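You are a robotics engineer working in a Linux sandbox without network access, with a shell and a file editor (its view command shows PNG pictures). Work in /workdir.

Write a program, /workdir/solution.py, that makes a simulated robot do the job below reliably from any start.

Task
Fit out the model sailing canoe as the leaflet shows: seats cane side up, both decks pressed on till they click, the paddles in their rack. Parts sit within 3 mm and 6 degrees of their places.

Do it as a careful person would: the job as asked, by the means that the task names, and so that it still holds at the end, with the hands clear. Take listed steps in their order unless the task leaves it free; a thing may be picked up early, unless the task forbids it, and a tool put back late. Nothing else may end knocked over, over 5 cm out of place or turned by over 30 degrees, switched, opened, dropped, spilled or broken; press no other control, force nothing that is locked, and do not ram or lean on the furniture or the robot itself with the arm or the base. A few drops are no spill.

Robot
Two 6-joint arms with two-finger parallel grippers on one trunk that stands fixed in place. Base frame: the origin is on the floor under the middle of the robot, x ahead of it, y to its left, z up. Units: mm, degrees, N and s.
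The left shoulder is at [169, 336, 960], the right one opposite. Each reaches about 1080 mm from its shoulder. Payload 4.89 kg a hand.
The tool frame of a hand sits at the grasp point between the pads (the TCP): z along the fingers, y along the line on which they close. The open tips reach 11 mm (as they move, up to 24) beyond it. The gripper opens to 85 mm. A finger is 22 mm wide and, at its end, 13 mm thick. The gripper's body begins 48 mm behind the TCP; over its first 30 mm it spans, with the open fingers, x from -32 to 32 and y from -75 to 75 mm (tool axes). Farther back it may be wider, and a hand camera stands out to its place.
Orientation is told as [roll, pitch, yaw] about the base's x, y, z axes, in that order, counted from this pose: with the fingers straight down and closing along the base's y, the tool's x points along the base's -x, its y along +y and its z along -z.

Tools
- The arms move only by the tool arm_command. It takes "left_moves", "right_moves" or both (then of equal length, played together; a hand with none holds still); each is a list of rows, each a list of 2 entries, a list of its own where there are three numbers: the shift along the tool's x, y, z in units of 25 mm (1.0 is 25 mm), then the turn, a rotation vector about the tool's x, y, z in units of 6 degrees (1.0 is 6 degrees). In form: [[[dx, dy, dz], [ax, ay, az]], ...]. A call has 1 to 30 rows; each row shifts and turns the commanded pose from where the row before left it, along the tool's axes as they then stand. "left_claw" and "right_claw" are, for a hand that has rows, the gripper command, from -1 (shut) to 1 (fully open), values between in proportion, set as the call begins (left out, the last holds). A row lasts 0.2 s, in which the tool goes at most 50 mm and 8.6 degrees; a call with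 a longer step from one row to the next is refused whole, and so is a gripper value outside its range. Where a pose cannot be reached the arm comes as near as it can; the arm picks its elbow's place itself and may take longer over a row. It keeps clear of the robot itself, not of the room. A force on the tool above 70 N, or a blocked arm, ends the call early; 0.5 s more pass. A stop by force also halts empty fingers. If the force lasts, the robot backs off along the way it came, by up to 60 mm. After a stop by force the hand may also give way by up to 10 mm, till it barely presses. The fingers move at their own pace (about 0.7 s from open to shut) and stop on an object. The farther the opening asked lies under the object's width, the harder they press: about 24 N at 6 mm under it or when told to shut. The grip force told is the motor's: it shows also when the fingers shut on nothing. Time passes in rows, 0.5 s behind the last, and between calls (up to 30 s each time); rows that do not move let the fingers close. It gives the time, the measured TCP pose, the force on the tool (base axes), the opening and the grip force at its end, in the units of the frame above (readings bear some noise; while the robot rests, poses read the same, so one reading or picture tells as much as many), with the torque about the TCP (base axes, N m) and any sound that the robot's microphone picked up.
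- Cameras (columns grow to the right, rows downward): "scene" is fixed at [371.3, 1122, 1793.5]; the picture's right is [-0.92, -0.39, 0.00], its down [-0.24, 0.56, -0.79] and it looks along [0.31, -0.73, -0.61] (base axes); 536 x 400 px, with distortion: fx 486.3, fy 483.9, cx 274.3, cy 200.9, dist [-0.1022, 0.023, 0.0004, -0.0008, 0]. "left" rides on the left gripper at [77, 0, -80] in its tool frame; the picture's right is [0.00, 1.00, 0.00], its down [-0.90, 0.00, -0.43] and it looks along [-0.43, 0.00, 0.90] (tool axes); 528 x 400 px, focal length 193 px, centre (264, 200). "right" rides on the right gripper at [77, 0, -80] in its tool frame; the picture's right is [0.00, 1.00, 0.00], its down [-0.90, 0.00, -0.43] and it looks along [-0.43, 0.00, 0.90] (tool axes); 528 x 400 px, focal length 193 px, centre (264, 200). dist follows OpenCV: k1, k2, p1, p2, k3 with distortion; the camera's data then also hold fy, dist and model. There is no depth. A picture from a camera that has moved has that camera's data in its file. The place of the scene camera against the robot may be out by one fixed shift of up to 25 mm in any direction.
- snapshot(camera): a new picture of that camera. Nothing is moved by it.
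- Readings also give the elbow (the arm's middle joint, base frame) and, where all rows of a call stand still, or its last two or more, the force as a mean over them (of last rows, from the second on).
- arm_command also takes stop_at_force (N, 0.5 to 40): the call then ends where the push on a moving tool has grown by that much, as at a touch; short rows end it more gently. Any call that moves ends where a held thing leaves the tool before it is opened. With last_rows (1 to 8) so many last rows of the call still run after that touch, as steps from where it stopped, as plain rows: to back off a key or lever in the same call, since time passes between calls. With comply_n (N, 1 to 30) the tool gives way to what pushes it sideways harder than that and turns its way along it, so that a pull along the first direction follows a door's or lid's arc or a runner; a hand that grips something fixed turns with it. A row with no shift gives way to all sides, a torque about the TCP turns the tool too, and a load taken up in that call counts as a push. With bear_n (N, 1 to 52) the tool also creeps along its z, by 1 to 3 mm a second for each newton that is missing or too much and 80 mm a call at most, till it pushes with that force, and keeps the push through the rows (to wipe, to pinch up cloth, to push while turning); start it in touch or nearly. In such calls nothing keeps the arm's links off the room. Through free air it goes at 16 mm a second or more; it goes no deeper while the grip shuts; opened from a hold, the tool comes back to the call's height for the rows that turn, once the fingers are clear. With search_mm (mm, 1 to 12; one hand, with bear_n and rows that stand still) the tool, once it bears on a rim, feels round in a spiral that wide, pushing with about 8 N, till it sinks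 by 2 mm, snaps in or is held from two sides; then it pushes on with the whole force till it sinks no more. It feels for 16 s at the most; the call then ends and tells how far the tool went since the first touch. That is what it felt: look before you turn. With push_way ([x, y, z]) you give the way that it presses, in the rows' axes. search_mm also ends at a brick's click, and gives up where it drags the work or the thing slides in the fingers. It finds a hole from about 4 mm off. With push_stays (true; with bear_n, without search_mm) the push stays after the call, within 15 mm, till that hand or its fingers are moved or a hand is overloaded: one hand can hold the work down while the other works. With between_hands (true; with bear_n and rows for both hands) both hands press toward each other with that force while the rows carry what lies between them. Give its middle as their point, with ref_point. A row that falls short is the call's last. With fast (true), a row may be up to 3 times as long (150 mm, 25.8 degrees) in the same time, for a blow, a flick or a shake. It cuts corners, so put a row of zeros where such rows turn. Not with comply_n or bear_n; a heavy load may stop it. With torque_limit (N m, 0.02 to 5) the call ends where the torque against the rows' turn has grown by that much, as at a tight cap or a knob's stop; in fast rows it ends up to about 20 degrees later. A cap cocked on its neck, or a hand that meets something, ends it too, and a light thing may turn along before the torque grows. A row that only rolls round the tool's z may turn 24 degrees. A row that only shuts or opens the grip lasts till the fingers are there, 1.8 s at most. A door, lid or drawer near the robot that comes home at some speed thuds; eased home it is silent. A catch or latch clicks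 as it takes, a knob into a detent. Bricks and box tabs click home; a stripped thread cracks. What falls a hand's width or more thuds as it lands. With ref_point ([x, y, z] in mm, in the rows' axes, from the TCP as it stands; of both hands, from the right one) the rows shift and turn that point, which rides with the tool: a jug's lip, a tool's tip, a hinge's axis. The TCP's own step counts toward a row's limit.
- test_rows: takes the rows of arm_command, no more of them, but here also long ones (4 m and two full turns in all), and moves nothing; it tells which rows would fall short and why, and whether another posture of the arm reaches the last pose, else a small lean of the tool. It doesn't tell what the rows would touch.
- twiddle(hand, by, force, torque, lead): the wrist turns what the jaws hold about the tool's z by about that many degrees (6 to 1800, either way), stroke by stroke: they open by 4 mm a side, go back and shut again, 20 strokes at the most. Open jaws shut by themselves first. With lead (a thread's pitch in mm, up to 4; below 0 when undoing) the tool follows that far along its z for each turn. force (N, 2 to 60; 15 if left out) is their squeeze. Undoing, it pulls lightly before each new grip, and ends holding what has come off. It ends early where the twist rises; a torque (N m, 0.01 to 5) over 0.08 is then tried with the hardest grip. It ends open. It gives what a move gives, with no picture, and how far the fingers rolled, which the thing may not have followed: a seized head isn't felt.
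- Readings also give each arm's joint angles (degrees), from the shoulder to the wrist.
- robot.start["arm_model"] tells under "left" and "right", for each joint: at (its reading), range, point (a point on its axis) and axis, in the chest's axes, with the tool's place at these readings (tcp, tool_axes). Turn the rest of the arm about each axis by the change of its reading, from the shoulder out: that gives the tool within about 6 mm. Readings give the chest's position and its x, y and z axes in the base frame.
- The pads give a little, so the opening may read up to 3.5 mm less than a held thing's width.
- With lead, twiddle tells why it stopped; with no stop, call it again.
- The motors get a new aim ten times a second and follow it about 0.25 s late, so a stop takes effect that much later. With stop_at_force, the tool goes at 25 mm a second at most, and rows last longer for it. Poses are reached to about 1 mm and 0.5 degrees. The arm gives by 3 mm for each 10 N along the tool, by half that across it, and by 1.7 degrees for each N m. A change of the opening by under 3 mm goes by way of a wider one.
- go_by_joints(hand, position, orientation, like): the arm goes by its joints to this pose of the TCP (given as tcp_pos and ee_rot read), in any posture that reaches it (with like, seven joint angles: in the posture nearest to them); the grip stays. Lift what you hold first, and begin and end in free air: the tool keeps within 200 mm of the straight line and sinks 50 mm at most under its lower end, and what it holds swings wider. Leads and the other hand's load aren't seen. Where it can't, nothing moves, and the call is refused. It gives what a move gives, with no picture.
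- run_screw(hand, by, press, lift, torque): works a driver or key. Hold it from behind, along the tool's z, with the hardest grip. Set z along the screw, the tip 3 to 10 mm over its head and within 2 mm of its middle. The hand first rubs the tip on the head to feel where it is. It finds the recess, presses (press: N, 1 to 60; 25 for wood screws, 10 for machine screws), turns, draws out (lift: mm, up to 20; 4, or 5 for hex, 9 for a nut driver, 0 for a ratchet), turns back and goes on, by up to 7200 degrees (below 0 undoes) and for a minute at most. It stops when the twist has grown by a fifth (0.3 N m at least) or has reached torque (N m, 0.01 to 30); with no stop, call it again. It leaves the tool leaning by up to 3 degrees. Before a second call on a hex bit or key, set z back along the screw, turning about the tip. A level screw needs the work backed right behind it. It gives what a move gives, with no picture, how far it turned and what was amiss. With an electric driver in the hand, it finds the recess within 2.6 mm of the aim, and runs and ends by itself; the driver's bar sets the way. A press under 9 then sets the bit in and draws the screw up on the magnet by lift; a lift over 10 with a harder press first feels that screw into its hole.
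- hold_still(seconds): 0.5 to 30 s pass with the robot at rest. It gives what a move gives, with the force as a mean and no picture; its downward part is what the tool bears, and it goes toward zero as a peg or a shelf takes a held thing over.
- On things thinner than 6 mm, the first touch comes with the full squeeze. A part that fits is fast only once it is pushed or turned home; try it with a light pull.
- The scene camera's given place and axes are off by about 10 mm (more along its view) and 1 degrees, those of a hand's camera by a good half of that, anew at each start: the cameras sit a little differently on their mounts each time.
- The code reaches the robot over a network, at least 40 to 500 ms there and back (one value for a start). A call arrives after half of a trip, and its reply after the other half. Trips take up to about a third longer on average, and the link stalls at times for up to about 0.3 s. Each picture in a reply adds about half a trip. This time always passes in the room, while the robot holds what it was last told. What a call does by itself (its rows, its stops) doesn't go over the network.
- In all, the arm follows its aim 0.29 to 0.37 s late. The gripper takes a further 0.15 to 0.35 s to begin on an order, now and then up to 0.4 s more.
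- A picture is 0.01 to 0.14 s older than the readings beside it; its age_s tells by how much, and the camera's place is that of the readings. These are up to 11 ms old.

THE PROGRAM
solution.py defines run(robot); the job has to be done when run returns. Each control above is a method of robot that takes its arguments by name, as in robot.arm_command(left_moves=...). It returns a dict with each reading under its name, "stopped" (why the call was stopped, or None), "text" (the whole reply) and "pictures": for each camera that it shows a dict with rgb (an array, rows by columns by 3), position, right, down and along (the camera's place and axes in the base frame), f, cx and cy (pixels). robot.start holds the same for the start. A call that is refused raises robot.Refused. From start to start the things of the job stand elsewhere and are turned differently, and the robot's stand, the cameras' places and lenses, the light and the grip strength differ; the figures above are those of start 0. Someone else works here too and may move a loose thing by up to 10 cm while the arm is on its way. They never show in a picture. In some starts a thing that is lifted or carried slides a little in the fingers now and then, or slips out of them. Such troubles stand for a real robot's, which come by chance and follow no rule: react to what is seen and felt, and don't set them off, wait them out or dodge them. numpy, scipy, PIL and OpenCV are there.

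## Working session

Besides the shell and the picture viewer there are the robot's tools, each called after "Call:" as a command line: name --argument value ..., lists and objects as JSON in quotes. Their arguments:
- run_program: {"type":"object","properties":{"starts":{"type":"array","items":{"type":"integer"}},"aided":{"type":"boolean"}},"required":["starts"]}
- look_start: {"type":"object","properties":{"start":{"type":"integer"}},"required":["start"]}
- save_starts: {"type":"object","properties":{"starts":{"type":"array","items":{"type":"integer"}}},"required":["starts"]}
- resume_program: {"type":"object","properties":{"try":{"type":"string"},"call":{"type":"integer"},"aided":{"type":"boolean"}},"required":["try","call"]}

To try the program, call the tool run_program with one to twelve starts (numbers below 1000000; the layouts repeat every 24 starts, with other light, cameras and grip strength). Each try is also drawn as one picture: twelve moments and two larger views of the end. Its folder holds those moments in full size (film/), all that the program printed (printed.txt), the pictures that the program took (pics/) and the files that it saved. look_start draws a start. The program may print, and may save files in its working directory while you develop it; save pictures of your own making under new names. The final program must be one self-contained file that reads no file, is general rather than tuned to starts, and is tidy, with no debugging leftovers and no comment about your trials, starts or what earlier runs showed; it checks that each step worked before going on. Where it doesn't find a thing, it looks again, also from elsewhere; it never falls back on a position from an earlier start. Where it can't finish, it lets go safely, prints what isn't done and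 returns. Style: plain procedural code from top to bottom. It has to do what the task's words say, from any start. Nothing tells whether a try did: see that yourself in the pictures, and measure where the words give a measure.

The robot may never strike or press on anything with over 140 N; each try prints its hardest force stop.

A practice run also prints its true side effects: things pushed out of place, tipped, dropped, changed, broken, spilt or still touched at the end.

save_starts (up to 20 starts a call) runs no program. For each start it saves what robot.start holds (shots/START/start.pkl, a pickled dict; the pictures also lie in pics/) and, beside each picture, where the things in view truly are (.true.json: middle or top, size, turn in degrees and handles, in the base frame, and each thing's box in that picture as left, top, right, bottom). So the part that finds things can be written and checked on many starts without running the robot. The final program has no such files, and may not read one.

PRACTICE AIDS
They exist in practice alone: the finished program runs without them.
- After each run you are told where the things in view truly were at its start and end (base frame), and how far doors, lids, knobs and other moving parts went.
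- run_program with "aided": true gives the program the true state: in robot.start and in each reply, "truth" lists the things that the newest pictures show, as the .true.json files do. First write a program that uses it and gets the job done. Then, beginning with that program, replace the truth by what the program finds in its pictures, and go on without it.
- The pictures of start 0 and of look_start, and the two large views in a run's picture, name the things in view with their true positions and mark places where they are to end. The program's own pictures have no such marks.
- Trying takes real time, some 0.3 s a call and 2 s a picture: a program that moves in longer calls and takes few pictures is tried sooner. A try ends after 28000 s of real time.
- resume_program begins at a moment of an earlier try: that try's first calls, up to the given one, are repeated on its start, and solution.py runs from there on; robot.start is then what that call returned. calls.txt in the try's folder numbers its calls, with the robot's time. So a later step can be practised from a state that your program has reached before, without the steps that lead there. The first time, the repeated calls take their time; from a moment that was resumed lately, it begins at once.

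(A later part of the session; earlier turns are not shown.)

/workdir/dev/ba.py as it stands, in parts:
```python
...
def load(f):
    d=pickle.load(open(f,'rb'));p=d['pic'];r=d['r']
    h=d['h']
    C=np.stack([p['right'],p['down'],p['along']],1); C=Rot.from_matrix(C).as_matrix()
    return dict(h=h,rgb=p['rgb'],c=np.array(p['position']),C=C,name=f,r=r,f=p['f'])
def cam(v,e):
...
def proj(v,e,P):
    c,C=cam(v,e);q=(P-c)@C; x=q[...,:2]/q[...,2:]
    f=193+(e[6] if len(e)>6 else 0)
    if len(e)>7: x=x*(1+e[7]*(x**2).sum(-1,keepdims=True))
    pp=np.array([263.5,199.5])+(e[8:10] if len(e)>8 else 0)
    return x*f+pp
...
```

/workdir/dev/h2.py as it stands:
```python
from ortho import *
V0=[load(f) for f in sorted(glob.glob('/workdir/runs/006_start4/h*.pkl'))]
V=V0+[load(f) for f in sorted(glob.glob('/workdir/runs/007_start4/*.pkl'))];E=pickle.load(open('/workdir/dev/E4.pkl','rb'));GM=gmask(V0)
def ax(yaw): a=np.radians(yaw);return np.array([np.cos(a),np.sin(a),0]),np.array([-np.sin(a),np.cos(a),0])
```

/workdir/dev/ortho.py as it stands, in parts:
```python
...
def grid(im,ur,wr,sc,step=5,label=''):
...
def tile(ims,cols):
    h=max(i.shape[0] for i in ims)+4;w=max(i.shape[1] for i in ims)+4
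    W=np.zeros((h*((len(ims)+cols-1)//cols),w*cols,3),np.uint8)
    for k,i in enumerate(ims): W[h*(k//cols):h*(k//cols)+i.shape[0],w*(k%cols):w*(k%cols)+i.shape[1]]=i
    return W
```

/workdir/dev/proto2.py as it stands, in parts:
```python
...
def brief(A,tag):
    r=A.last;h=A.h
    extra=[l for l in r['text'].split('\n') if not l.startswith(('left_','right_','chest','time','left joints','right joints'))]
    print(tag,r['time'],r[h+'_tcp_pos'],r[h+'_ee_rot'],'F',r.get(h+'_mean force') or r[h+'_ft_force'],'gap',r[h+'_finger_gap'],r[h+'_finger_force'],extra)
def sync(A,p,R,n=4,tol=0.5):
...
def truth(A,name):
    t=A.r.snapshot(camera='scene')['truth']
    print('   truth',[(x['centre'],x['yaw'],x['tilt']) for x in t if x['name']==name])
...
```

View /tmp/a.png

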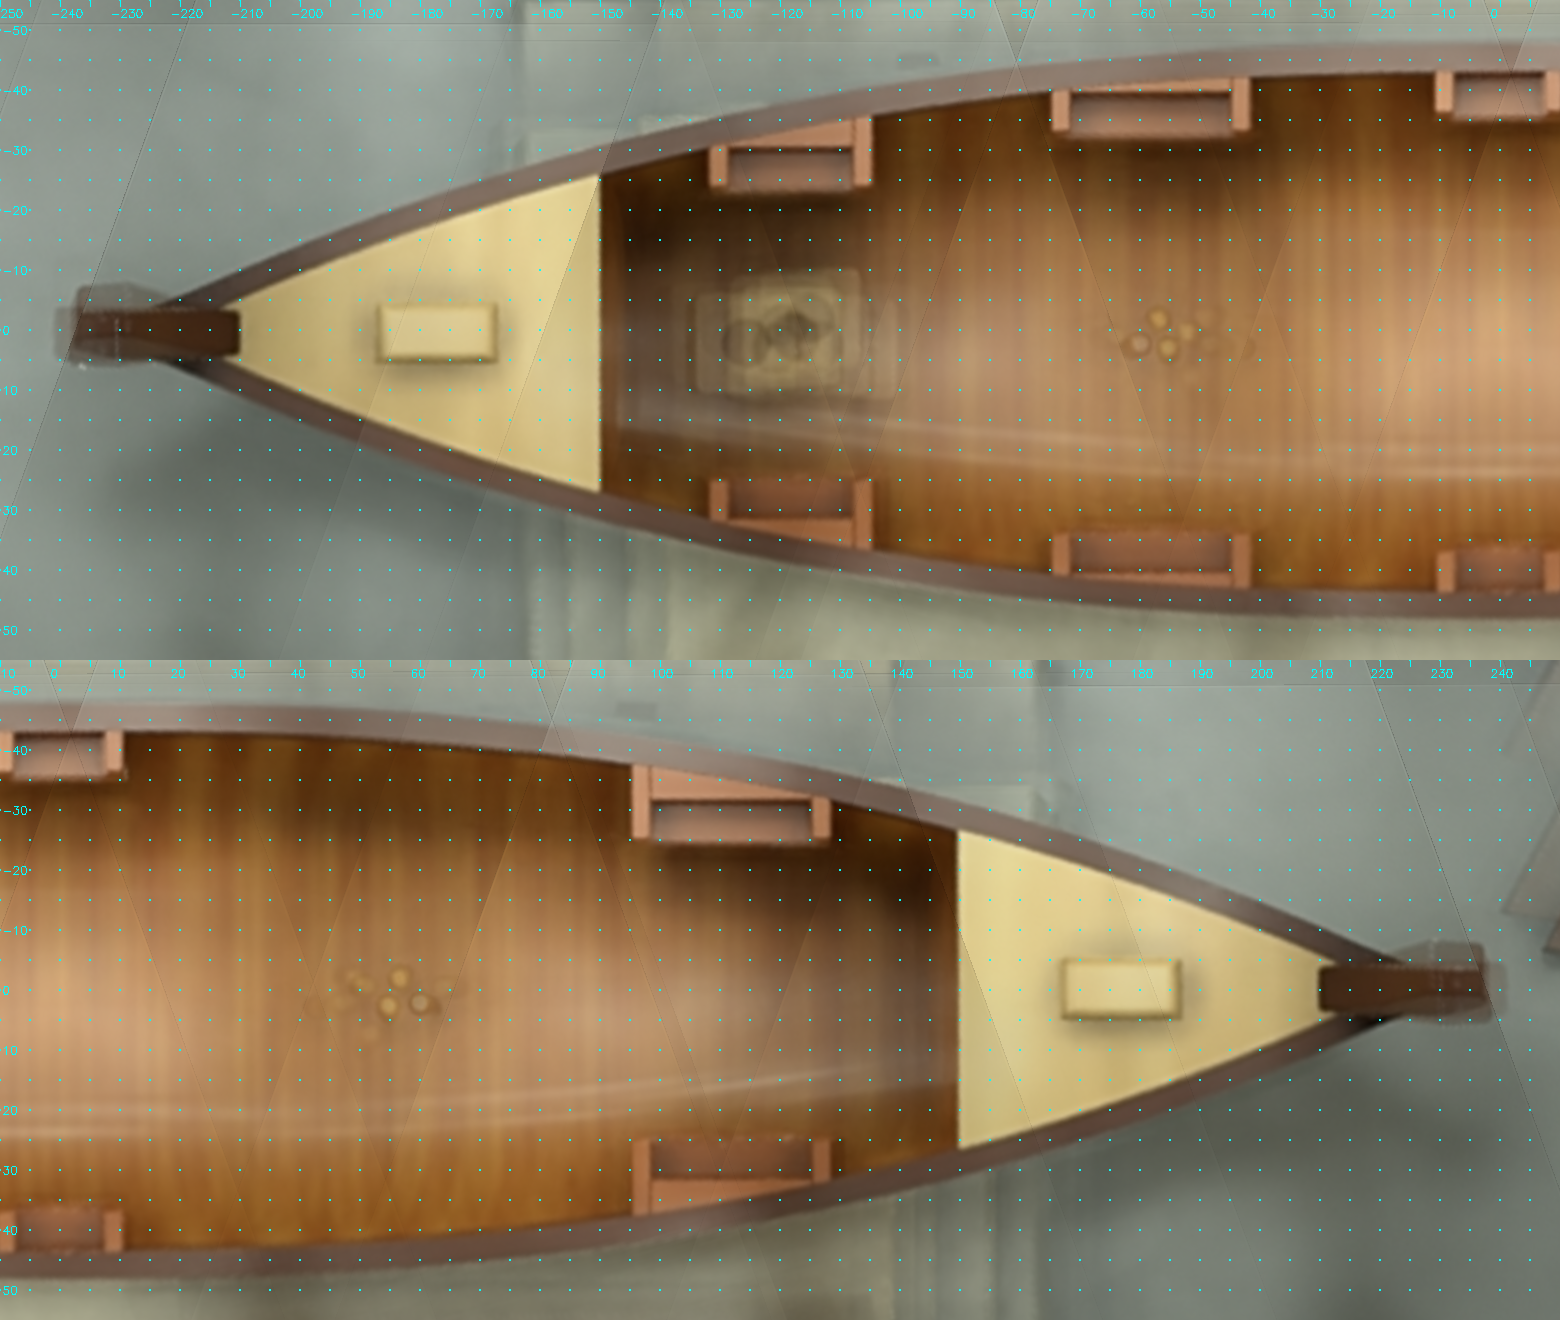

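```bash
mkdir -p /workdir/src && cd /workdir/src && cat > a_geometry.py <<'EOF'
"""Fits out the model sailing canoe, in the order of its leaflet.

Every thing on the table has a small model made of convex solids. The hand cameras find each
model by its colours and then fit its edges; a planner picks grips and paths that the arms can
reach and that touch nothing. Lengths are in mm, angles in degrees, poses are 4 x 4 matrices.
"""
import itertools

import cv2
import numpy as np
from scipy.spatial import ConvexHull
from scipy.spatial.transform import Rotation


# ---------------------------------------------------------------- poses

def shift(x=0.0, y=0.0, z=0.0):
    pose = np.eye(4)
    pose[:3, 3] = x, y, z
    return pose


def spin(vector):
    pose = np.eye(4)
    pose[:3, :3] = Rotation.from_rotvec(np.radians(vector)).as_matrix()
    return pose


def turn(axis, degrees):
    return spin(np.eye(3)["xyz".index(axis)] * degrees)


def inverse(pose):
    return np.linalg.inv(pose)


def moved(pose, points):
    return np.asarray(points, float) @ pose[:3, :3].T + pose[:3, 3]


def rotation_vector(matrix):
    return Rotation.from_matrix(matrix[:3, :3]).as_rotvec(degrees=True)


def nudged(pose, step):
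    """The pose shifted by step[:3] and turned about its own origin by step[3:], in base axes."""
    result = spin(step[3:]) @ pose
    result[:3, 3] = pose[:3, 3] + step[:3]
    return result


def difference(pose, other):
    """The step that takes other to pose."""
    return np.r_[pose[:3, 3] - other[:3, 3], rotation_vector(pose[:3, :3] @ other[:3, :3].T)]


def apart(pose, other):
    """Distance and angle between two poses."""
    step = difference(pose, other)
    return np.linalg.norm(step[:3]), np.linalg.norm(step[3:])


def heading(pose):
    return np.degrees(np.arctan2(pose[1, 0], pose[0, 0]))


def unit(vectors):
    return vectors / np.maximum(np.linalg.norm(vectors, axis=-1, keepdims=True), 1e-9)


# ---------------------------------------------------------------- models

def box(xs, ys, zs):
    return np.array(list(itertools.product(xs, ys, zs)), float)


def prism(outline, zs):
    return np.array([(x, y, z) for x, y in outline for z in zs], float)


def circle(x, y, radius, sides=16):
    angles = (np.arange(sides) + 0.5) * 2 * np.pi / sides
    return np.c_[x + radius * np.cos(angles), y + radius * np.sin(angles)]


def rectangle(x0, x1, y0, y1):
    return np.array([(x0, y0), (x1, y0), (x1, y1), (x0, y1)], float)


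def spaced(start, end, step):
    count = max(1, int(round(np.linalg.norm(end - start) / step)))
    return start + (np.arange(count)[:, None] + 0.5) / count * (end - start)


def line(points, z, paint, closed=True, rim=False):
    """Edges of a level patch whose paint lies left of the points; a rim counts only as an outline."""
    points = np.c_[points, np.full(len(points), z)]
    ends = np.roll(points, -1, 0) if closed else points[1:]
    up = np.array([0.0, 0.0, 1.0])
    return [(a, b, up, unit(np.cross(b - a, up)) if rim else up, paint, "round" if rim else "patch")
            for a, b in zip(points, ends)]


def model(solids, lines=(), step=3.0):
    """Samples the faces and edges of convex solids, given as (corners, paint). Unpainted ones only take room."""
    planes, faces, edges, frame = [], [], list(lines), []
    for corners, paint in solids:
        hull = ConvexHull(corners)
        planes.append(np.unique(hull.equations.round(6), axis=0))
        for index, triangle in enumerate(hull.simplices):
            a, b, c = corners[triangle]
            normal = hull.equations[index, :3]
            area = np.linalg.norm(np.cross(b - a, c - a)) / 2
            count = int(np.ceil(area / step ** 2))
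            mix = (0.3 + np.outer(np.arange(count), [0.754878, 0.569840])) % 1
            mix = np.where(mix.sum(1, keepdims=True) > 1, 1 - mix, mix)
            faces += [(*point, *normal, area / count, PAINTS.index(paint)) for point in a + mix @ [b - a, c - a]]
            for side, neighbour in enumerate(hull.neighbors[index]):
                other = hull.equations[neighbour, :3]
                if neighbour > index and normal @ other < 0.9999:
                    start, end = corners[np.delete(triangle, side)]
                    if np.cross(end - start, normal) @ other < 0:
                        start, end = end, start
                    frame += [start, end, *spaced(start, end, step)]
                    if paint:
                        edges.append((start, end, normal, other, paint, "sharp" if normal @ other < 0.7 else "round"))
    samples = np.array([(*point, *unit(end - start), *left, *right, PAINTS.index(paint), EDGE_KINDS.index(kind), number)
                        for number, (start, end, left, right, paint, kind) in enumerate(edges)
                        for point in spaced(start, end, 0.7 * step)]).reshape(-1, 15)
    faces, frame = np.array(faces), np.array(frame)
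    shape = {"planes": np.vstack(planes), "firsts": np.cumsum([0] + [len(p) for p in planes[:-1]]),
             "corners": np.vstack([corners for corners, _ in solids])}
    faces = faces[depth_in(shape, faces[:, :3] + 0.2 * faces[:, 3:6]) < 0]
    outside = samples[:, :3] + 0.3 * (samples[:, 6:9] + samples[:, 9:12])
    shape["edges"] = samples[depth_in(shape, outside) < -0.05]
    shape["faces"] = faces[faces[:, 7] > 0]
    cloud = np.vstack([frame, faces[:, :3]])
    shape["cloud"] = cloud[np.unique((cloud / (0.6 * step)).round(), axis=0, return_index=True)[1]]
    shape["middle"] = (cloud.min(0) + cloud.max(0)) / 2
    shape["radius"] = np.linalg.norm(cloud - shape["middle"], axis=1).max()
    return shape


def depth_in(shape, points):
    """How deep each point lies in the shape; negative outside it."""
    heights = points @ shape["planes"][:, :3].T + shape["planes"][:, 3]
    return -np.maximum.reduceat(heights, shape["firsts"], axis=1).min(1)


def hidden_by(shape, pose, eye, points):
    """Which points the shape hides from the eye."""
    back = inverse(pose)
    points, eye = moved(back, points), moved(back, eye)
    near = np.linalg.norm(np.cross(unit(points - eye), shape["middle"] - eye), axis=1) < shape["radius"]
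    normals, offsets = shape["planes"][:, :3], shape["planes"][:, 3] + 0.25
    at_point, at_eye = points[near] @ normals.T + offsets, normals @ eye + offsets
    crossing = at_point / np.where(np.abs(at_point - at_eye) < 1e-9, 1e-9, at_point - at_eye)
    enter = np.where(at_point > 0, np.where(at_eye > 0, 2.0, crossing), 0.0)
    leave = np.where((at_eye > 0) & (at_point <= 0), crossing, 1.0)
    hidden = np.zeros(len(points), bool)
    hidden[near] = (np.maximum.reduceat(enter, shape["firsts"], axis=1)
                    < np.minimum.reduceat(leave, shape["firsts"], axis=1)).any(1)
    return hidden

EOF
cd /workdir/dev && cat > h4.py <<'EOF'
from h2 import *
T=pickle.load(open('/workdir/data/4/truth.pk','rb'))
for k,t in T.items(): print(k,t['centre'],t['size'],t['yaw'])
a=mos=None
def mosaic(O,U,W,ur,wr,sc,pw=12):
    us=np.arange(ur[0],ur[1],1/sc)+.5/sc;ws=np.arange(wr[0],wr[1],1/sc)+.5/sc
    O,U,W=[np.array(a,float) for a in (O,U,W)];N=np.cross(U,W)
    P=O+us[None,:,None]*U+ws[:,None,None]*W
    acc=np.zeros(P.shape);Wt=np.zeros(P.shape[:2])
    for v in V:
        c,C=cam(v,E[v['h']]);uv=proj(v,E[v['h']],P).astype(np.float32)
        ok=cv2.remap(GM[v['h']],uv[...,0],uv[...,1],cv2.INTER_NEAREST)*((P-c)@C[:,2]>20)
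        d=c-P;n=np.linalg.norm(d,axis=-1);w=ok*np.abs(d@N/n)**pw/((P-c)@C[:,2]).clip(20)**6
        acc+=w[...,None]*cv2.remap(v['rgb'],uv[...,0],uv[...,1],cv2.INTER_CUBIC);Wt+=w
    return grid(acc/Wt[...,None].clip(1e-40),ur,wr,sc)
if __name__=='__main__':
    r=T['parts rest'];U,W=ax(r['yaw'])
    cv2.imwrite('/tmp/a.png',tile([mosaic([*r['centre'][:2],756.5],U,W,(-150,150),(-50,50),5),mosaic([698,10,758],[0,1,0],[1,0,0],(-150,150),(40,110),5),mosaic([698,10,776.5],[0,1,0],[1,0,0],(-150,150),(60,100),5)],1))
EOF
python3 h4.py
```

```text
short seat [830.0, 384.0, 744.0] [26.0, 63.0, 8.0] 102.0
carrying yoke [930.0, 274.0, 760.0] [14.0, 86.0, 8.0] -77.0
long seat [942.0, 218.0, 760.0] [26.0, 79.0, 8.0] -77.0
mast thwart [759.0, 385.0, 744.0] [20.0, 61.0, 8.0] -7.0
floor board [911.0, 37.0, 744.0] [150.0, 26.0, 9.0] -93.0
mast [947.0, -204.0, 838.0] [108.0, 8.0, 190.0] -96.0
pennant [925.0, -405.0, 783.0] [37.0, 6.0, 75.0] 84.0
paddle-302.0 [936.0, -302.0, 811.0] [24.0, 8.0, 131.0] -6.0
paddle-343.0 [932.0, -343.0, 811.0] [24.0, 8.0, 131.0] -6.0
bow deck [769.0, -314.0, 752.0] [56.0, 62.0, 24.0] -176.0
stern deck [666.0, 313.0, 752.0] [56.0, 62.0, 24.0] -119.0
parts rest [920.0, 318.0, 748.0] [280.0, 80.0, 16.0] -77.0
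canoe hull [722.0, 10.0, 789.0] [474.0, 145.0, 98.0] -90.0
canoe leaflet [1121.0, 53.0, 873.0] [420.0, 193.0, 265.0] -94.0
wooden triangle [804.0, -525.0, 748.0] [58.0, 53.0, 16.0] -42.0
parts block [936.0, -304.0, 751.0] [220.0, 60.0, 22.0] -96.0
wooden square [880.0, -630.0, 748.0] [52.0, 52.0, 16.0] -66.0
wooden circle [750.0, -640.0, 748.0] [52.0, 52.0, 16.0] -90.0
wooden oblong [880.0, -760.0, 748.0] [32.0, 56.0, 16.0] -110.0
```

View /tmp/a.png

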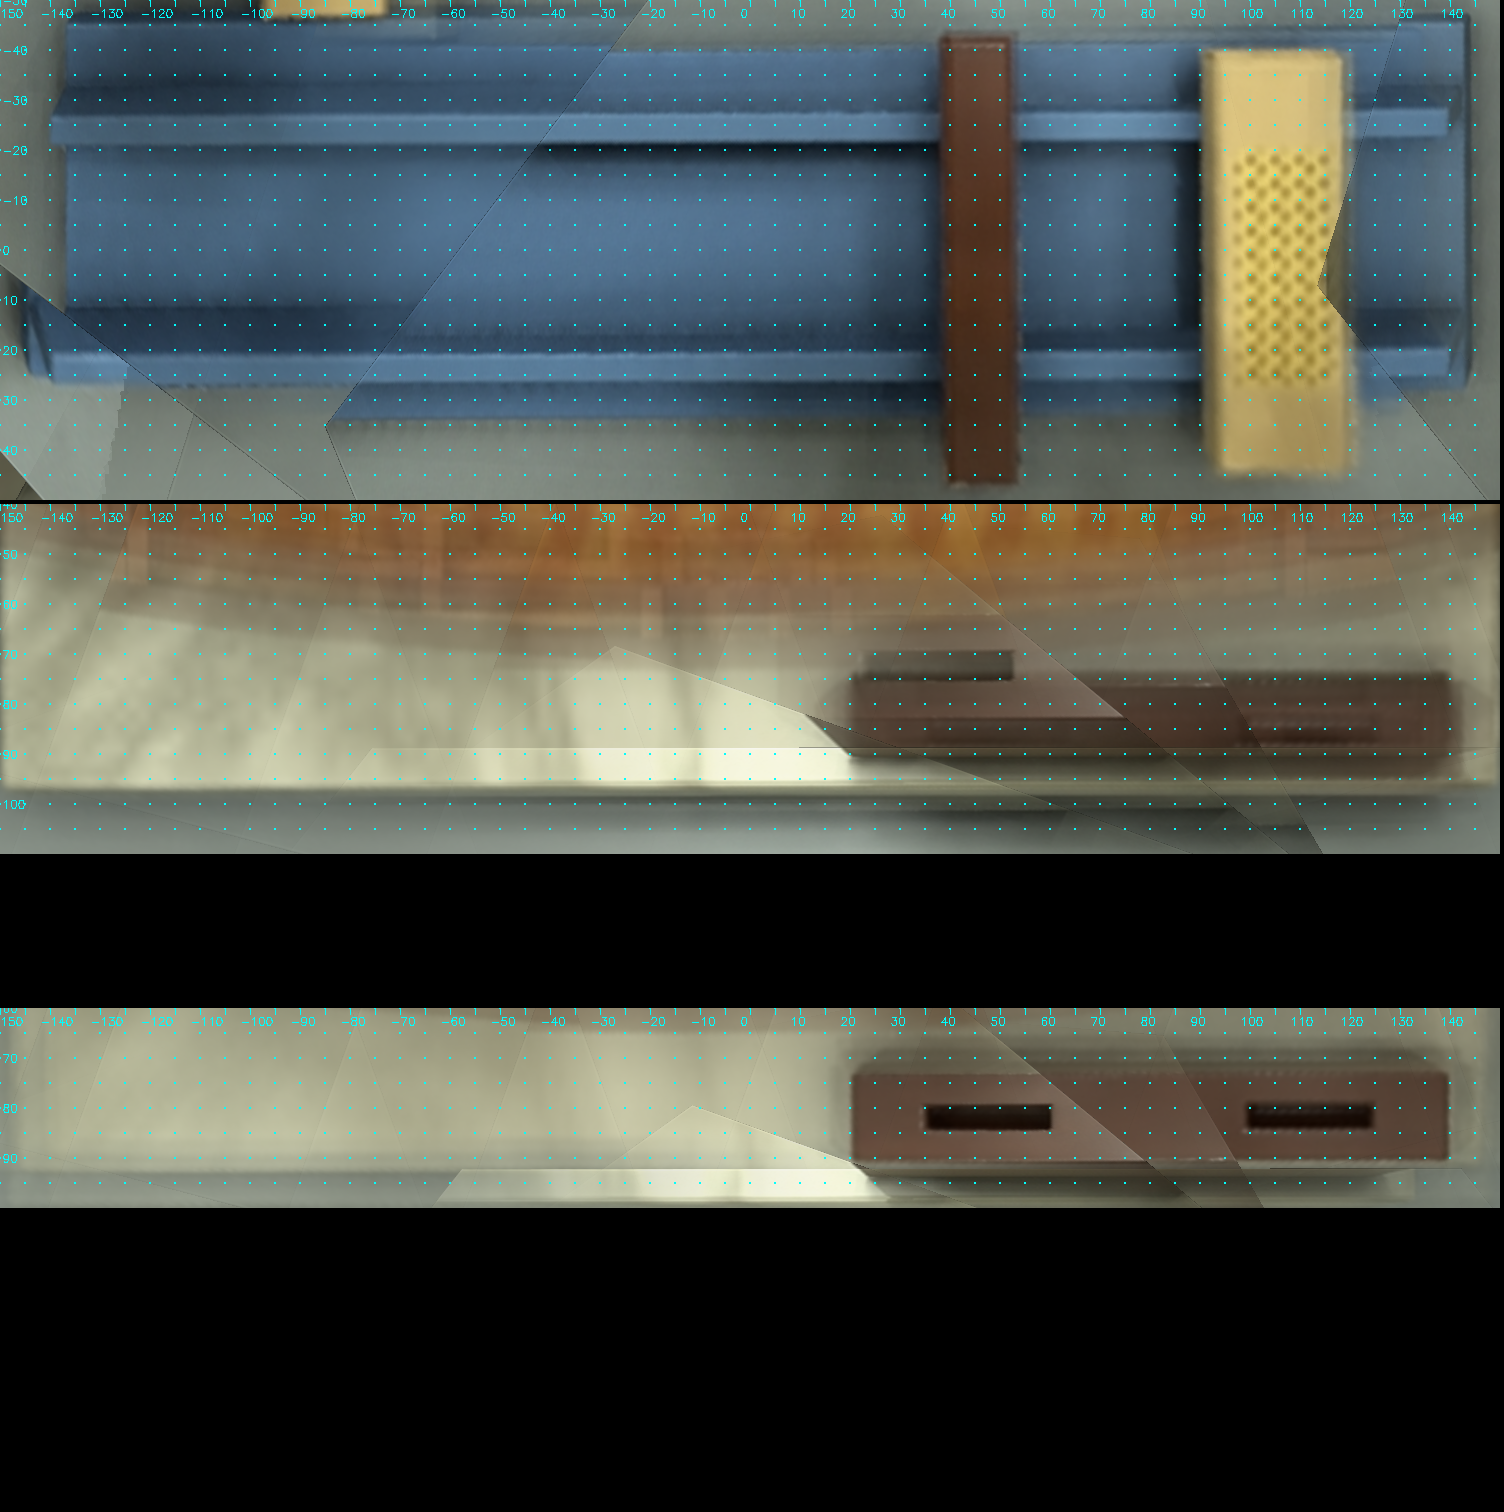

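```bash
cd /workdir/src && python3 - <<'EOF'
s=open('a_geometry.py').read()
s=s.replace('''def model(solids, lines=(), step=3.0):
    """Samples the faces and edges of convex solids, given as (corners, paint). Unpainted ones only take room."""
    planes, faces, edges, frame = [], [], list(lines), []
    for corners, paint in solids:
''','''def model(solids, lines=(), rough=(), step=3.0):
    """Samples faces and edges of convex solids, given as (corners, paint); rough ones give no edges."""
    planes, faces, edges, frame = [], [], list(lines), []
    for number, (corners, paint) in enumerate([*solids, *rough]):
''')
s=s.replace("                    if paint:\n","                    if number < len(solids):\n")
s=s.replace("np.vstack([corners for corners, _ in solids])","np.vstack([corners for corners, _ in [*solids, *rough]])")
s=s.replace('''    outside = samples[:, :3] + 0.3 * (samples[:, 6:9] + samples[:, 9:12])
    shape["edges"] = samples[depth_in(shape, outside) < -0.05]
''','''    over, left, right = (depth_in(shape, samples[:, :3] + 0.3 * (a * samples[:, 6:9] + b * samples[:, 9:12])) > 0.1
                         for a, b in ((1, 1), (1, -1), (-1, 1)))
    drawn = samples[:, 14] < len(lines)
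    shape["edges"] = samples[drawn | ~(over | left | right) | over & (left != right)]
''')
open('a_geometry.py','w').write(s)
EOF
cat > b_models.py <<'EOF'

# ---------------------------------------------------------------- the kit

PAINTS = [None, "table", "tan", "brown", "brass", "blue", "wood", "white", "red", "dark"]
EDGE_KINDS = ["sharp", "round", "patch"]
TABLE_HEIGHT = 740.0
GUNWALE = 74.0


def beam(y):
    """Half the hull's width at the gunwale, y from its middle."""
    return 46.0 * (1 - (np.abs(y) / 225.0) ** 2.4)


def hull_model():
    """Origin on the table under the hull's middle; x points to the rack, y to the stern."""
    rough, lines = [], []
    section = [(0.0, 39.5), (0.5, 39.5), (0.78, 43.0), (0.94, 54.0), (1.0, 70.0)]
    for side, y0 in itertools.product((-1, 1), range(-150, 150, 50)):
        for (f0, z0), (f1, z1) in zip(section, section[1:]):
            rough.append((np.array([(side * (f * (beam(y) - 2.3) + out * f), y, z - out * (1.01 - f))
                                    for y in (y0, y0 + 50) for f, z in ((f0, z0), (f1, z1)) for out in (0, 3.5)]), "wood"))
        rough.append((prism([(side * (beam(y) + out), y) for y in (y0, y0 + 50) for out in (-2.2, 2)], (70, GUNWALE)), "brown"))
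    for end in (-1, 1):
        ys = end * np.linspace(150, 209, 6)
        rough.append((prism([(side * (beam(y) - 2.4), y) for y in ys for side in (-1, 1)], (72, GUNWALE)), "tan"))
        rough.append((prism([(side * (beam(y) + 2), y) for y in ys for side in (-1, 1)], (48, GUNWALE - 0.1)), "brown"))
        rough.append((box((-4.5, 4.5), (end * 167, end * 187), (GUNWALE, 78.5)), "tan"))
        rough.append((np.array([(x, end * y, z) for x in (-4, 4) for y, z in ((210, 50), (210, 76), (228, 98), (237, 95), (228, 60))]), "brown"))
        rough.append((prism(circle(0, end * 55, 2.2, 6), (39.5, 50)), "brass"))
        plate = [(-end * (beam(y) - 2.4), y) for y in ys[::-1]] + [(end * (beam(y) - 2.4), y) for y in ys]
        lines += line(np.array(plate), GUNWALE, "tan", closed=False)
        ys = end * np.linspace(-210, 210, 29)
        lines += line(np.c_[end * (beam(ys) + 2), ys], GUNWALE, "brown", closed=False, rim=True)
    for y in (48, 112):
        lines += line(rectangle(79.5, 84.5, y - 13, y + 13), 36, "dark")
    lines += line(circle(0, -118, 4.8, 8)[::-1], 49.3, "tan")
    return model([(box((-10, 10), (-128, -108), (39.5, 49.3)), "tan"), (box((73, 91), (20, 140), (17.7, 36)), "brown"),
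                  (box((-48, 97), (-150, 150), (0, 17.7)), "white")], lines, rough, step=4.0)


def plank_model(length, width, thickness, paint, holes=(), radius=0.0):
    solid = box((-length / 2, length / 2), (-width / 2, width / 2), (-thickness / 2, thickness / 2))
    lines = [edge for x in holes for edge in line(circle(x, 0, radius, 8)[::-1], thickness / 2, paint)]
    return model([(solid, paint)], lines, step=2.5)


def deck_model(knob):
    """Origin under the knob; x points to the narrow end."""
    outline = [(y - 177, side * (beam(y) + 2)) for y in (151, 179, 207) for side in (-1, 1)]
    return model([(prism(outline, (0, 6)), "brown"), (prism(circle(0, 0, knob), (6, 24)), "brass")], step=2.5)


def paddle_model():
    """Origin at the blade's end; the blade is wide along x."""
    blade = np.vstack([box((-12, 12), (-2, 2), (0, 42)), box((-3, 3), (-2, 2), (64, 64))])
    return model([(blade, "wood"), (prism(circle(0, 0, 3, 12), (64, 120)), "wood"),
                  (box((-9, 9), (-4, 4), (120, 131)), "wood")], step=2.5)


def mast_model():
    """Origin at the foot; the sail points along x."""
    boom = prism(circle(-69, 0, 2.5, 8), (4, 104)) @ turn("y", 90)[:3, :3].T
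    sail = np.array([(x, y, z) for x, z in ((4, 72), (102, 72), (4, 167)) for y in (-0.4, 0.4)])
    return model([(prism(circle(0, 0, 4, 12), (0, 190)), "tan"), (boom, "tan")], rough=[(sail, None)], step=3.0)


def pennant_model():
    """Origin at the foot; the flag points along x."""
    flag = np.array([(x, y, z) for x, z in ((3, 41), (34, 51), (3, 61)) for y in (-0.4, 0.4)])
    return model([(prism(circle(0, 0, 3, 12), (0, 75)), "tan"), (flag, "red")], step=2.0)


def rest_model():
    rails = [(box((-140, 140), (y - 3, y + 3), (4, 16)), "blue") for y in (-24, 24)]
    return model([(box((-140, 140), (-40, 40), (0, 4)), "blue"), *rails], step=4.0)


def block_model():
    return model([(box((-110, 110), (-30, 30), (0, 22)), "blue")], step=4.0)


def leaflet_model():
    """A tent card; its printed side faces -x."""
    return model([(np.array([(x, y, z) for x, z in ((-96, 0), (0, 265), (96, 0)) for y in (-210, 210)]), "white")], step=10.0)


def gripper_boxes(gap):
    """Middles and half sizes of the boxes that make up a hand, in its tool frame."""
    tip, inner = finger_tip(gap), gap / 2
    sided = [(11, inner, inner + 7, tip - 37.5, tip), (11, inner, inner + 13.5, tip - 37.5, tip - 6),
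             (17, inner, inner + 31, tip - 60, tip - 37), (18, 40, 76, -92, -33)]
    spans = [(-x, x, *sorted((side * y0, side * y1)), z0, z1) for x, y0, y1, z0, z1 in sided for side in (-1, 1)]
    spans += [(-32, 32, -40, 40, -103, -48), (-56, -32, -19, 19, -120, -83), (38, 99, -15, 15, -120, -83),
              (-40, 40, -40, 40, -200, -103)]
    spans = np.array(spans, float).reshape(-1, 3, 2)
    return spans.mean(2), (spans[..., 1] - spans[..., 0]) / 2


def finger_tip(gap):
    """How far the finger tips reach beyond the TCP."""
    return float(np.interp(gap, [0, 14, 25, 34, 42, 64, 85], [24.2, 24.2, 23.8, 23.1, 22.1, 17.8, 10.6]))

EOF
cd /workdir && python3 - <<'EOF'
import sys; sys.path.insert(0,'dev')
from ba import *
np.set_printoptions(precision=2,suppress=True,linewidth=200)
for s in (0,7,22,23):
  for h in 'lr':
    o=[]
    for n in ['s%s%d'%(h,i) for i in range(3)]+['c%s%d'%(h,i) for i in range(5)]:
        im=load('data/%d/%s.pkl'%(s,n))['rgb'][:235].reshape(-1,3).astype(float)+4
        l=np.log(im);a=l[:,0]-l[:,1];b=l[:,1]-l[:,2]
        k=(np.abs(a+0.06)<0.14)&(np.abs(b)<0.14)&(im[:,1]>70)&(im[:,1]<200)
        o.append('%3d %5.2f %5.2f'%(np.median(im[k,1]),np.median(a[k]),np.median(b[k])))
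    print(s,h,' | '.join(o))
EOF
```

```text
0 l 157 -0.08  0.04 | 162 -0.09  0.05 | 157 -0.09  0.05 | 158 -0.09  0.05 | 160 -0.08  0.04 | 153 -0.09  0.05 | 149 -0.08  0.05 | 163 -0.08  0.05
0 r 154 -0.08  0.06 | 145 -0.08  0.06 | 151 -0.07  0.05 | 163 -0.08  0.05 | 144 -0.07  0.05 | 150 -0.08  0.05 | 143 -0.08  0.06 | 139 -0.08  0.06
7 l 159 -0.09  0.02 | 151 -0.09  0.03 | 138 -0.09  0.03 | 128 -0.09  0.03 | 157 -0.08  0.03 | 144 -0.08  0.02 | 150 -0.08  0.03 | 124 -0.09  0.03
7 r 138 -0.09  0.03 | 117 -0.09  0.03 | 135 -0.09  0.02 | 136 -0.09  0.02 | 147 -0.09  0.02 | 130 -0.09  0.02 | 132 -0.09  0.02 | 115 -0.09  0.03
22 l 187 -0.04  0.07 | 183 -0.04  0.07 | 187 -0.04  0.07 | 178 -0.04  0.07 | 181 -0.04  0.07 | 188 -0.04  0.08 | 159 -0.04  0.07 | 163 -0.04  0.08
22 r 174  0.00  0.10 | 162  0.00  0.10 | 159  0.00  0.10 | 164  0.00  0.10 | 166  0.01  0.10 | 175  0.00  0.09 | 164  0.00  0.10 | 158  0.00  0.10
23 l 182 -0.04  0.06 | 166 -0.04  0.06 | 156 -0.04  0.06 | 160 -0.03  0.06 | 175 -0.03  0.06 | 166 -0.03  0.06 | 151 -0.03  0.06 | 149 -0.03  0.07
23 r 141 -0.02  0.07 | 132 -0.02  0.07 | 128 -0.02  0.07 | 129 -0.02  0.07 | 129 -0.02  0.07 | 141 -0.01  0.07 | 139 -0.01  0.07 | 127 -0.02  0.08
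```

```bash
cd /workdir/src && cat > c_vision.py <<'EOF'

# ---------------------------------------------------------------- pictures

# Paint, then mean and spread of lightness, red over green and green over blue: logarithms, against the table.
PALETTE = [
    ("table", (-0.1, 0.0, 0.0), (0.3, 0.04, 0.04)),
    ("tan", (0.1, 0.2, 0.38), (0.25, 0.07, 0.12)),
    ("brown", (-0.9, 0.5, 0.22), (0.35, 0.17, 0.12)),
    ("brass", (-0.35, 0.3, 1.1), (0.4, 0.1, 0.35)),
    ("blue", (-0.3, -0.32, -0.37), (0.35, 0.1, 0.1)),
    ("wood", (-0.4, 0.5, 0.7), (0.35, 0.15, 0.2)),
    ("white", (0.33, 0.07, 0.06), (0.12, 0.04, 0.06)),
    ("red", (-0.8, 1.5, 0.0), (0.3, 0.3, 0.15)),
    ("dark", (-2.0, 0.2, 0.1), (0.5, 0.3, 0.3)),
]


def colour_features(rgb):
    logs = np.log(cv2.GaussianBlur(rgb, (0, 0), 0.6) + 6)
    features = np.dstack([logs.mean(2), logs[..., 0] - logs[..., 1], logs[..., 1] - logs[..., 2]])
    top = features[:235].reshape(-1, 3)
    grey = top[(np.abs(top - (4.9, -0.05, 0.05)) < (0.5, 0.12, 0.12)).all(1)]
    return features - (np.median(grey, 0) if len(grey) > 2000 else (4.95, -0.05, 0.05)).astype(np.float32)


def paint_maps(rgb):
    """For each paint, how likely each pixel is to show it."""
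    features = colour_features(rgb)
    maps = np.zeros((len(PAINTS), *rgb.shape[:2]), np.float32)
    maps[0] = 0.3
    for paint, mean, spread in PALETTE:
        distance = (((features - np.float32(mean)) / np.float32(spread)) ** 2).sum(2)
        maps[PAINTS.index(paint)] += np.exp(-distance / 2) / np.prod(spread)
    return maps / maps.sum(0)


def camera_of(world, view):
    return view["told"] @ world["mount"][view["hand"]]


def project(world, view, points):
    """Pixels of the points, and the points in the camera's frame."""
    local = moved(inverse(camera_of(world, view)), points)
    depth = np.maximum(local[..., 2:], 1.0)
    return local[..., :2] / depth * view["f"] + view["centre"], local


def sample(image, pixels):
    flat = np.float32(pixels).reshape(-1, 2)
    padded = np.resize(flat, (len(flat) // 1000 + 1, 1000, 2)) if len(flat) else np.zeros((1, 1, 2), np.float32)
    values = cv2.remap(image, padded, None, cv2.INTER_LINEAR).reshape(-1, *image.shape[2:])
    return values[:len(flat)].reshape(*pixels.shape[:-1], *image.shape[2:])


def clear_of_hand(view, mount):
    """A mask of the pixels that the hand's own fingers leave free."""
    mask = np.ones(view["rgb"].shape[:2], np.float32)
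    to_camera = inverse(view["told"] @ mount) @ view["tool"]
    for middle, half in zip(*gripper_boxes(view["gap"])):
        if middle[2] > -90:
            local = moved(to_camera, middle + (half + 0.7) * box((-1, 1), (-1, 1), (-1, 1)))
            pixels = local[:, :2] / np.maximum(local[:, 2:], 5) * view["f"] + view["centre"]
            cv2.fillConvexPoly(mask, cv2.convexHull(pixels.round().astype(np.int32)), 0)
    mask[:3], mask[-3:], mask[:, :3], mask[:, -3:] = 0, 0, 0, 0
    return mask


def in_sight(world, view, points, ignore=()):
    """Which points the view shows, with none of the known things in front of them."""
    pixels, local = project(world, view, points)
    seen = (local[:, 2] > 20) & (sample(view["free"], pixels) > 0.99)
    eye = camera_of(world, view)[:3, 3]
    for name, pose in world["poses"].items():
        if name not in ignore and seen.any():
            seen[seen] = ~hidden_by(world["shapes"][name], pose, eye, points[seen])
    return seen


def visible_edges(world, view, name, pose):
    """The edge samples of a thing that a view shows, and which of them are on its outline."""
    shape, eye = world["shapes"][name], camera_of(world, view)[:3, 3]
    edges = shape["edges"]
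    rays = unit(moved(inverse(pose), eye) - edges[:, :3])
    left, right = (rays * edges[:, 6:9]).sum(1), (rays * edges[:, 9:12]).sum(1)
    outline = (left > 0) != (right > 0)
    facing = np.minimum(left, right)
    keep = outline | (edges[:, 13] == 0) & (facing > 0.25) | (edges[:, 13] == 2) & (facing > 0.3)
    points = moved(pose, edges[keep, :3])
    keep[keep] = in_sight(world, view, points, [name]) & ~hidden_by(shape, pose, eye, points)
    edges = edges.copy()
    edges[(right > 0) & (left <= 0), 3:6] *= -1
    return edges[keep], (outline | (edges[:, 13] == 2))[keep]


def match_edges(world, view, pose, edges, outline, reach):
    """Looks across each edge sample for the edge in the picture: offset in pixels, weight, pixels per mm."""
    points = moved(pose, edges[:, :3])
    pixels, local = project(world, view, points)
    along = unit(project(world, view, moved(pose, edges[:, :3] + 0.1 * edges[:, 3:6]))[0] - pixels)
    across = np.c_[-along[:, 1], along[:, 0]]
    steps = np.arange(-reach - 2, reach + 2.1, 0.5)
    spots = pixels[:, None] + steps[:, None] * across[:, None]
    colours = sum(sample(view["rgb"], spots + side * along[:, None]) for side in (-0.8, 0, 0.8)) / 3
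    slope = np.linalg.norm(colours[:, 5:-3] - colours[:, 3:-5], axis=2)
    before = np.linalg.norm(colours[:, 4:-4] - colours[:, 2:-6], axis=2)
    after = np.linalg.norm(colours[:, 6:-2] - colours[:, 4:-4], axis=2)
    paint = np.zeros(spots.shape[:2])
    for index in np.unique(edges[:, 12]).astype(int):
        paint[edges[:, 12] == index] = sample(view["paints"][index], spots[edges[:, 12] == index])
    inside, outside = paint[:, :-8], paint[:, 8:]
    belief = np.where(outline[:, None], (0.25 + 0.75 * inside) * (1 - 0.6 * outside), 0.1 + 0.3 * np.maximum(inside, outside))
    merit = (slope >= before) * (slope > after) * belief * slope / (slope + 12)
    best = (merit * np.exp(-(steps[4:-4] / reach) ** 2)).argmax(1)
    rows = np.arange(len(best))
    low, middle, high = before[rows, best], slope[rows, best], after[rows, best]
    offset = steps[4:-4][best] + 0.25 * (high - low) / np.maximum(2 * middle - low - high, 1e-6)
    lever = np.c_[across, -(across * local[:, :2]).sum(1) / local[:, 2]] * view["f"] / local[:, 2:]
    weight = merit[rows, best]
    return np.where(weight > 0, offset, 0), weight, lever @ camera_of(world, view)[:3, :3].T, points


def fit_edges(world, name, pose, views, spread, axes=np.eye(3), reaches=(6, 4, 3, 2, 2), calibrate=False):
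    """Moves a model till its edges meet those in the views; spread says how far it may be off along and about the axes.

    With calibrate, the cameras' mounts are fitted too. Returns the pose and the share of edges that were met.
    """
    guess, hands = pose, list(world["mount"]) if calibrate else []
    frame = np.kron(np.eye(2), axes)
    stiffness = frame @ np.diag(1 / np.square(spread)) @ frame.T
    mount_stiffness = 1 / np.square([10, 10, 10, 1, 1, 1])
    for reach in reaches:
        rows, offsets, weights = [], [], []
        for view in views:
            edges, outline = visible_edges(world, view, name, pose)
            offset, weight, lever, points = match_edges(world, view, pose, edges, outline, reach)
            row = np.zeros((len(points), 6 + 6 * len(hands)))
            row[:, :6] = np.c_[lever, np.radians(np.cross(points - pose[:3, 3], lever))]
            if calibrate:
                camera, column = camera_of(world, view), 6 + 6 * hands.index(view["hand"])
                row[:, column:column + 6] = -np.c_[lever @ camera[:3, :3],
                                                   np.radians(np.cross(points - camera[:3, 3], lever)) @ camera[:3, :3]]
            rows.append(row), offsets.append(offset), weights.append(weight)
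        rows, offsets, weights = np.vstack(rows), np.concatenate(offsets), np.concatenate(weights)
        prior = np.zeros((rows.shape[1],) * 2)
        prior[:6, :6] = stiffness
        prior[6:, 6:] = np.diag(np.tile(mount_stiffness, len(hands)))
        drift = np.concatenate([difference(pose, guess), *(difference(world["mount"][hand], np.eye(4)) for hand in hands)])
        step = np.zeros(len(drift))
        for scale in (reach / 2, reach / 3, reach / 4, reach / 5):
            weighted = rows.T * weights / (1 + ((offsets - rows @ step) / scale) ** 2)
            step = np.linalg.solve(weighted @ rows + prior, weighted @ offsets - prior @ drift)
        pose = nudged(pose, step[:6])
        for index, hand in enumerate(hands, 1):
            world["mount"][hand] = world["mount"][hand] @ nudged(np.eye(4), step[6 * index:6 * index + 6])
    met = (np.abs(offsets - rows @ step) < 0.8) & (weights > 0.06)
    return pose, met.sum() / (len(met) + 10)

EOF
cat > /workdir/dev/lib.py <<'EOF'
import glob,pickle,sys,time,os
for _f in sorted(glob.glob('/workdir/src/[a-y]_*.py')): exec(compile(open(_f).read(),_f,'exec'))
np.set_printoptions(precision=2,suppress=True,linewidth=200)
def rpyT(p,r):
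    T=np.eye(4);T[:3,:3]=Rotation.from_euler('xyz',r,degrees=True).as_matrix()@np.diag([-1.,1,-1]);T[:3,3]=p;return T
def loadv(f,world=None):
    d=pickle.load(open(f,'rb'));p=d['pic'];r=d['r'];h=d['h']
    told=np.eye(4);told[:3,:3]=Rotation.from_matrix(np.stack([p['right'],p['down'],p['along']],1)).as_matrix();told[:3,3]=p['position']
    v=dict(hand=h,rgb=np.float32(p['rgb']),told=told,tool=rpyT(r[h+'_tcp_pos'],r[h+'_ee_rot']),gap=r[h+'_finger_gap'],f=p['f'],centre=np.array([p['cx']-.5,p['cy']-.5]),name=f,truth=d.get('truth'))
    v['paints']=paint_maps(v['rgb']);v['free']=clear_of_hand(v,world['mount'][h] if world else np.eye(4))
    return v
def draw(world,v,things,sc=2,crop=None,match=None):
    im=cv2.resize(np.uint8(v['rgb'])[...,::-1],None,fx=sc,fy=sc,interpolation=cv2.INTER_CUBIC)
    im=np.ascontiguousarray(im);allp=[]
    for n,T in things.items():
        e,o=visible_edges(world,v,n,T)
        px=project(world,v,moved(T,e[:,:3]))[0];allp.append(project(world,v,moved(T,world['shapes'][n]['corners']))[0])
        for (x,y),oo in zip((px+.5)*sc-.5,o): cv2.circle(im,(int(x*16),int(y*16)),10 if sc>2 else 4,(255,0,255) if oo else (255,255,0),-1,cv2.LINE_AA,4)
    if crop:
        c=(np.vstack(allp).min(0)+np.vstack(allp).max(0))/2 if isinstance(crop,int) else crop[1:]
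        r=crop if isinstance(crop,int) else crop[0]
        im=cv2.getRectSubPix(im,(int(r*sc),int(r*sc)),(float(round(c[0]*sc)+.5),float(round(c[1]*sc)+.5)))
    return im
def tile(ims,cols):
    h=max(i.shape[0] for i in ims)+4;w=max(i.shape[1] for i in ims)+4
    W=np.zeros((h*((len(ims)+cols-1)//cols),w*cols,3),np.uint8)
    for k,i in enumerate(ims): W[h*(k//cols):h*(k//cols)+i.shape[0],w*(k%cols):w*(k%cols)+i.shape[1]]=i
    return W
def label(im,t): cv2.putText(im,str(t),(3,14),0,0.5,(0,255,255),1);return im
def truth(s): return pickle.load(open('/workdir/data/%d/truth.pk'%s,'rb'))
def edge_report(recs,shape,groups=None):
    """recs: (edges, outline, offset, weight, lever in the model's frame). Prints how each edge should move."""
    e,o,off,w,lv=[np.concatenate([r[i] for r in recs]) for i in range(5)]
    ids=e[:,14].astype(int) if groups is None else groups(e)
    for k in np.unique(ids):
      for oo in (True,False):
        m=(ids==k)&(w>0.06)&(o==oo)
        if m.sum()<25: continue
        d=np.zeros(3)
        for sc in (1,.7,.5,.5):
            W=w[m]/(1+((off[m]-lv[m]@d)/sc)**2);A=lv[m].T*W
            d=np.linalg.solve(A@lv[m]+np.eye(3)*W.sum()*0.003,A@off[m])
        r=off[m]-lv[m]@d
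        print(k,'out' if oo else 'cre','at',e[m,:3].mean(0).round(1),'n',m.sum(),'frac %.2f'%(m.sum()/((ids==k)&(o==oo)).sum()),'move',d,'bias %.2f mad %.2f w %.2f'%(np.median(off[m]),np.median(np.abs(r)),w[m].mean()))
EOF
cd /workdir/dev && cat > c1.py <<'EOF'
from lib import *
t=time.time();H=hull_model();print(time.time()-t,{k:np.shape(v) for k,v in H.items()})
for s in map(int,sys.argv[1:]):
    w=dict(shapes={'hull':H},poses={},mount={'left':np.eye(4),'right':np.eye(4)})
    S=[loadv(f) for f in sorted(glob.glob('/workdir/data/%d/s??.pkl'%s))];C=[loadv(f) for f in sorted(glob.glob('/workdir/data/%d/c??.pkl'%s))]
    c=truth(s)['canoe hull']['centre'];T0=shift(c[0]-24,c[1],740)
    t=time.time()
    T,q=fit_edges(w,'hull',T0,S,[10,10,3,.3,.3,3],reaches=(12,9,6,4,3),calibrate=True)
    print(s,difference(T,T0),round(q,2),*[difference(m,np.eye(4)) for m in w['mount'].values()])
    T,q=fit_edges(w,'hull',T,S+C,[10,10,3,.3,.3,3],reaches=(9,6,4,3,2,2),calibrate=True)
    print(s,difference(T,T0),round(q,2),*[difference(m,np.eye(4)) for m in w['mount'].values()],round(time.time()-t,1))
cv2.imwrite('/tmp/a.png',tile([draw(w,v,{'hull':T},1.5) for v in (C[0],C[1],C[3],C[4],S[2],C[7])],2))
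EOF
python3 c1.py 0 3 4
```

```text
1.0328924655914307 {'planes': (560, 4), 'firsts': (73,), 'corners': (660, 3), 'edges': (1430, 15), 'faces': (14093, 8), 'cloud': (15431, 3), 'middle': (3,), 'radius': ()}
0 [-0.91  0.44  0.05  0.05  0.5   0.01] 0.8 [ 0.98 -2.9  -2.89 -0.31  0.04  0.31] [-1.48  3.11  3.99  0.57 -0.59 -0.63]
0 [-0.09  0.1  -0.28  0.02  0.41 -0.04] 0.8 [ 0.45 -3.98 -2.7  -0.62  0.01  0.32] [-1.35  1.28  3.75  0.13 -0.61 -0.64] 3.6
3 [ 3.61  0.51 -0.75  0.08  0.26 -0.04] 0.8 [  4.39   4.19 -12.1   -0.73   0.23  -0.2 ] [-4.46 -1.84  3.23  0.04  0.21  0.51]
3 [-0.58 -0.28 -0.01 -0.06  0.56  0.03] 0.83 [  3.13   3.22 -15.81  -0.45   0.31  -0.26] [ 0.06 -2.81 -0.    0.26 -0.36  0.05] 4.1
4 [-2.09  0.16  0.86  0.11  0.52 -0.03] 0.83 [ 4.7  -4.55  9.36 -0.26 -0.23 -0.39] [-4.59 -0.38  0.18 -0.52 -0.16 -0.03]
4 [-0.21 -0.09 -0.1   0.06  0.52  0.07] 0.81 [ 2.31 -3.95  9.7  -0.42  0.06 -0.31] [-4.02  1.25  1.53 -0.55 -0.18 -0.21] 3.5
```

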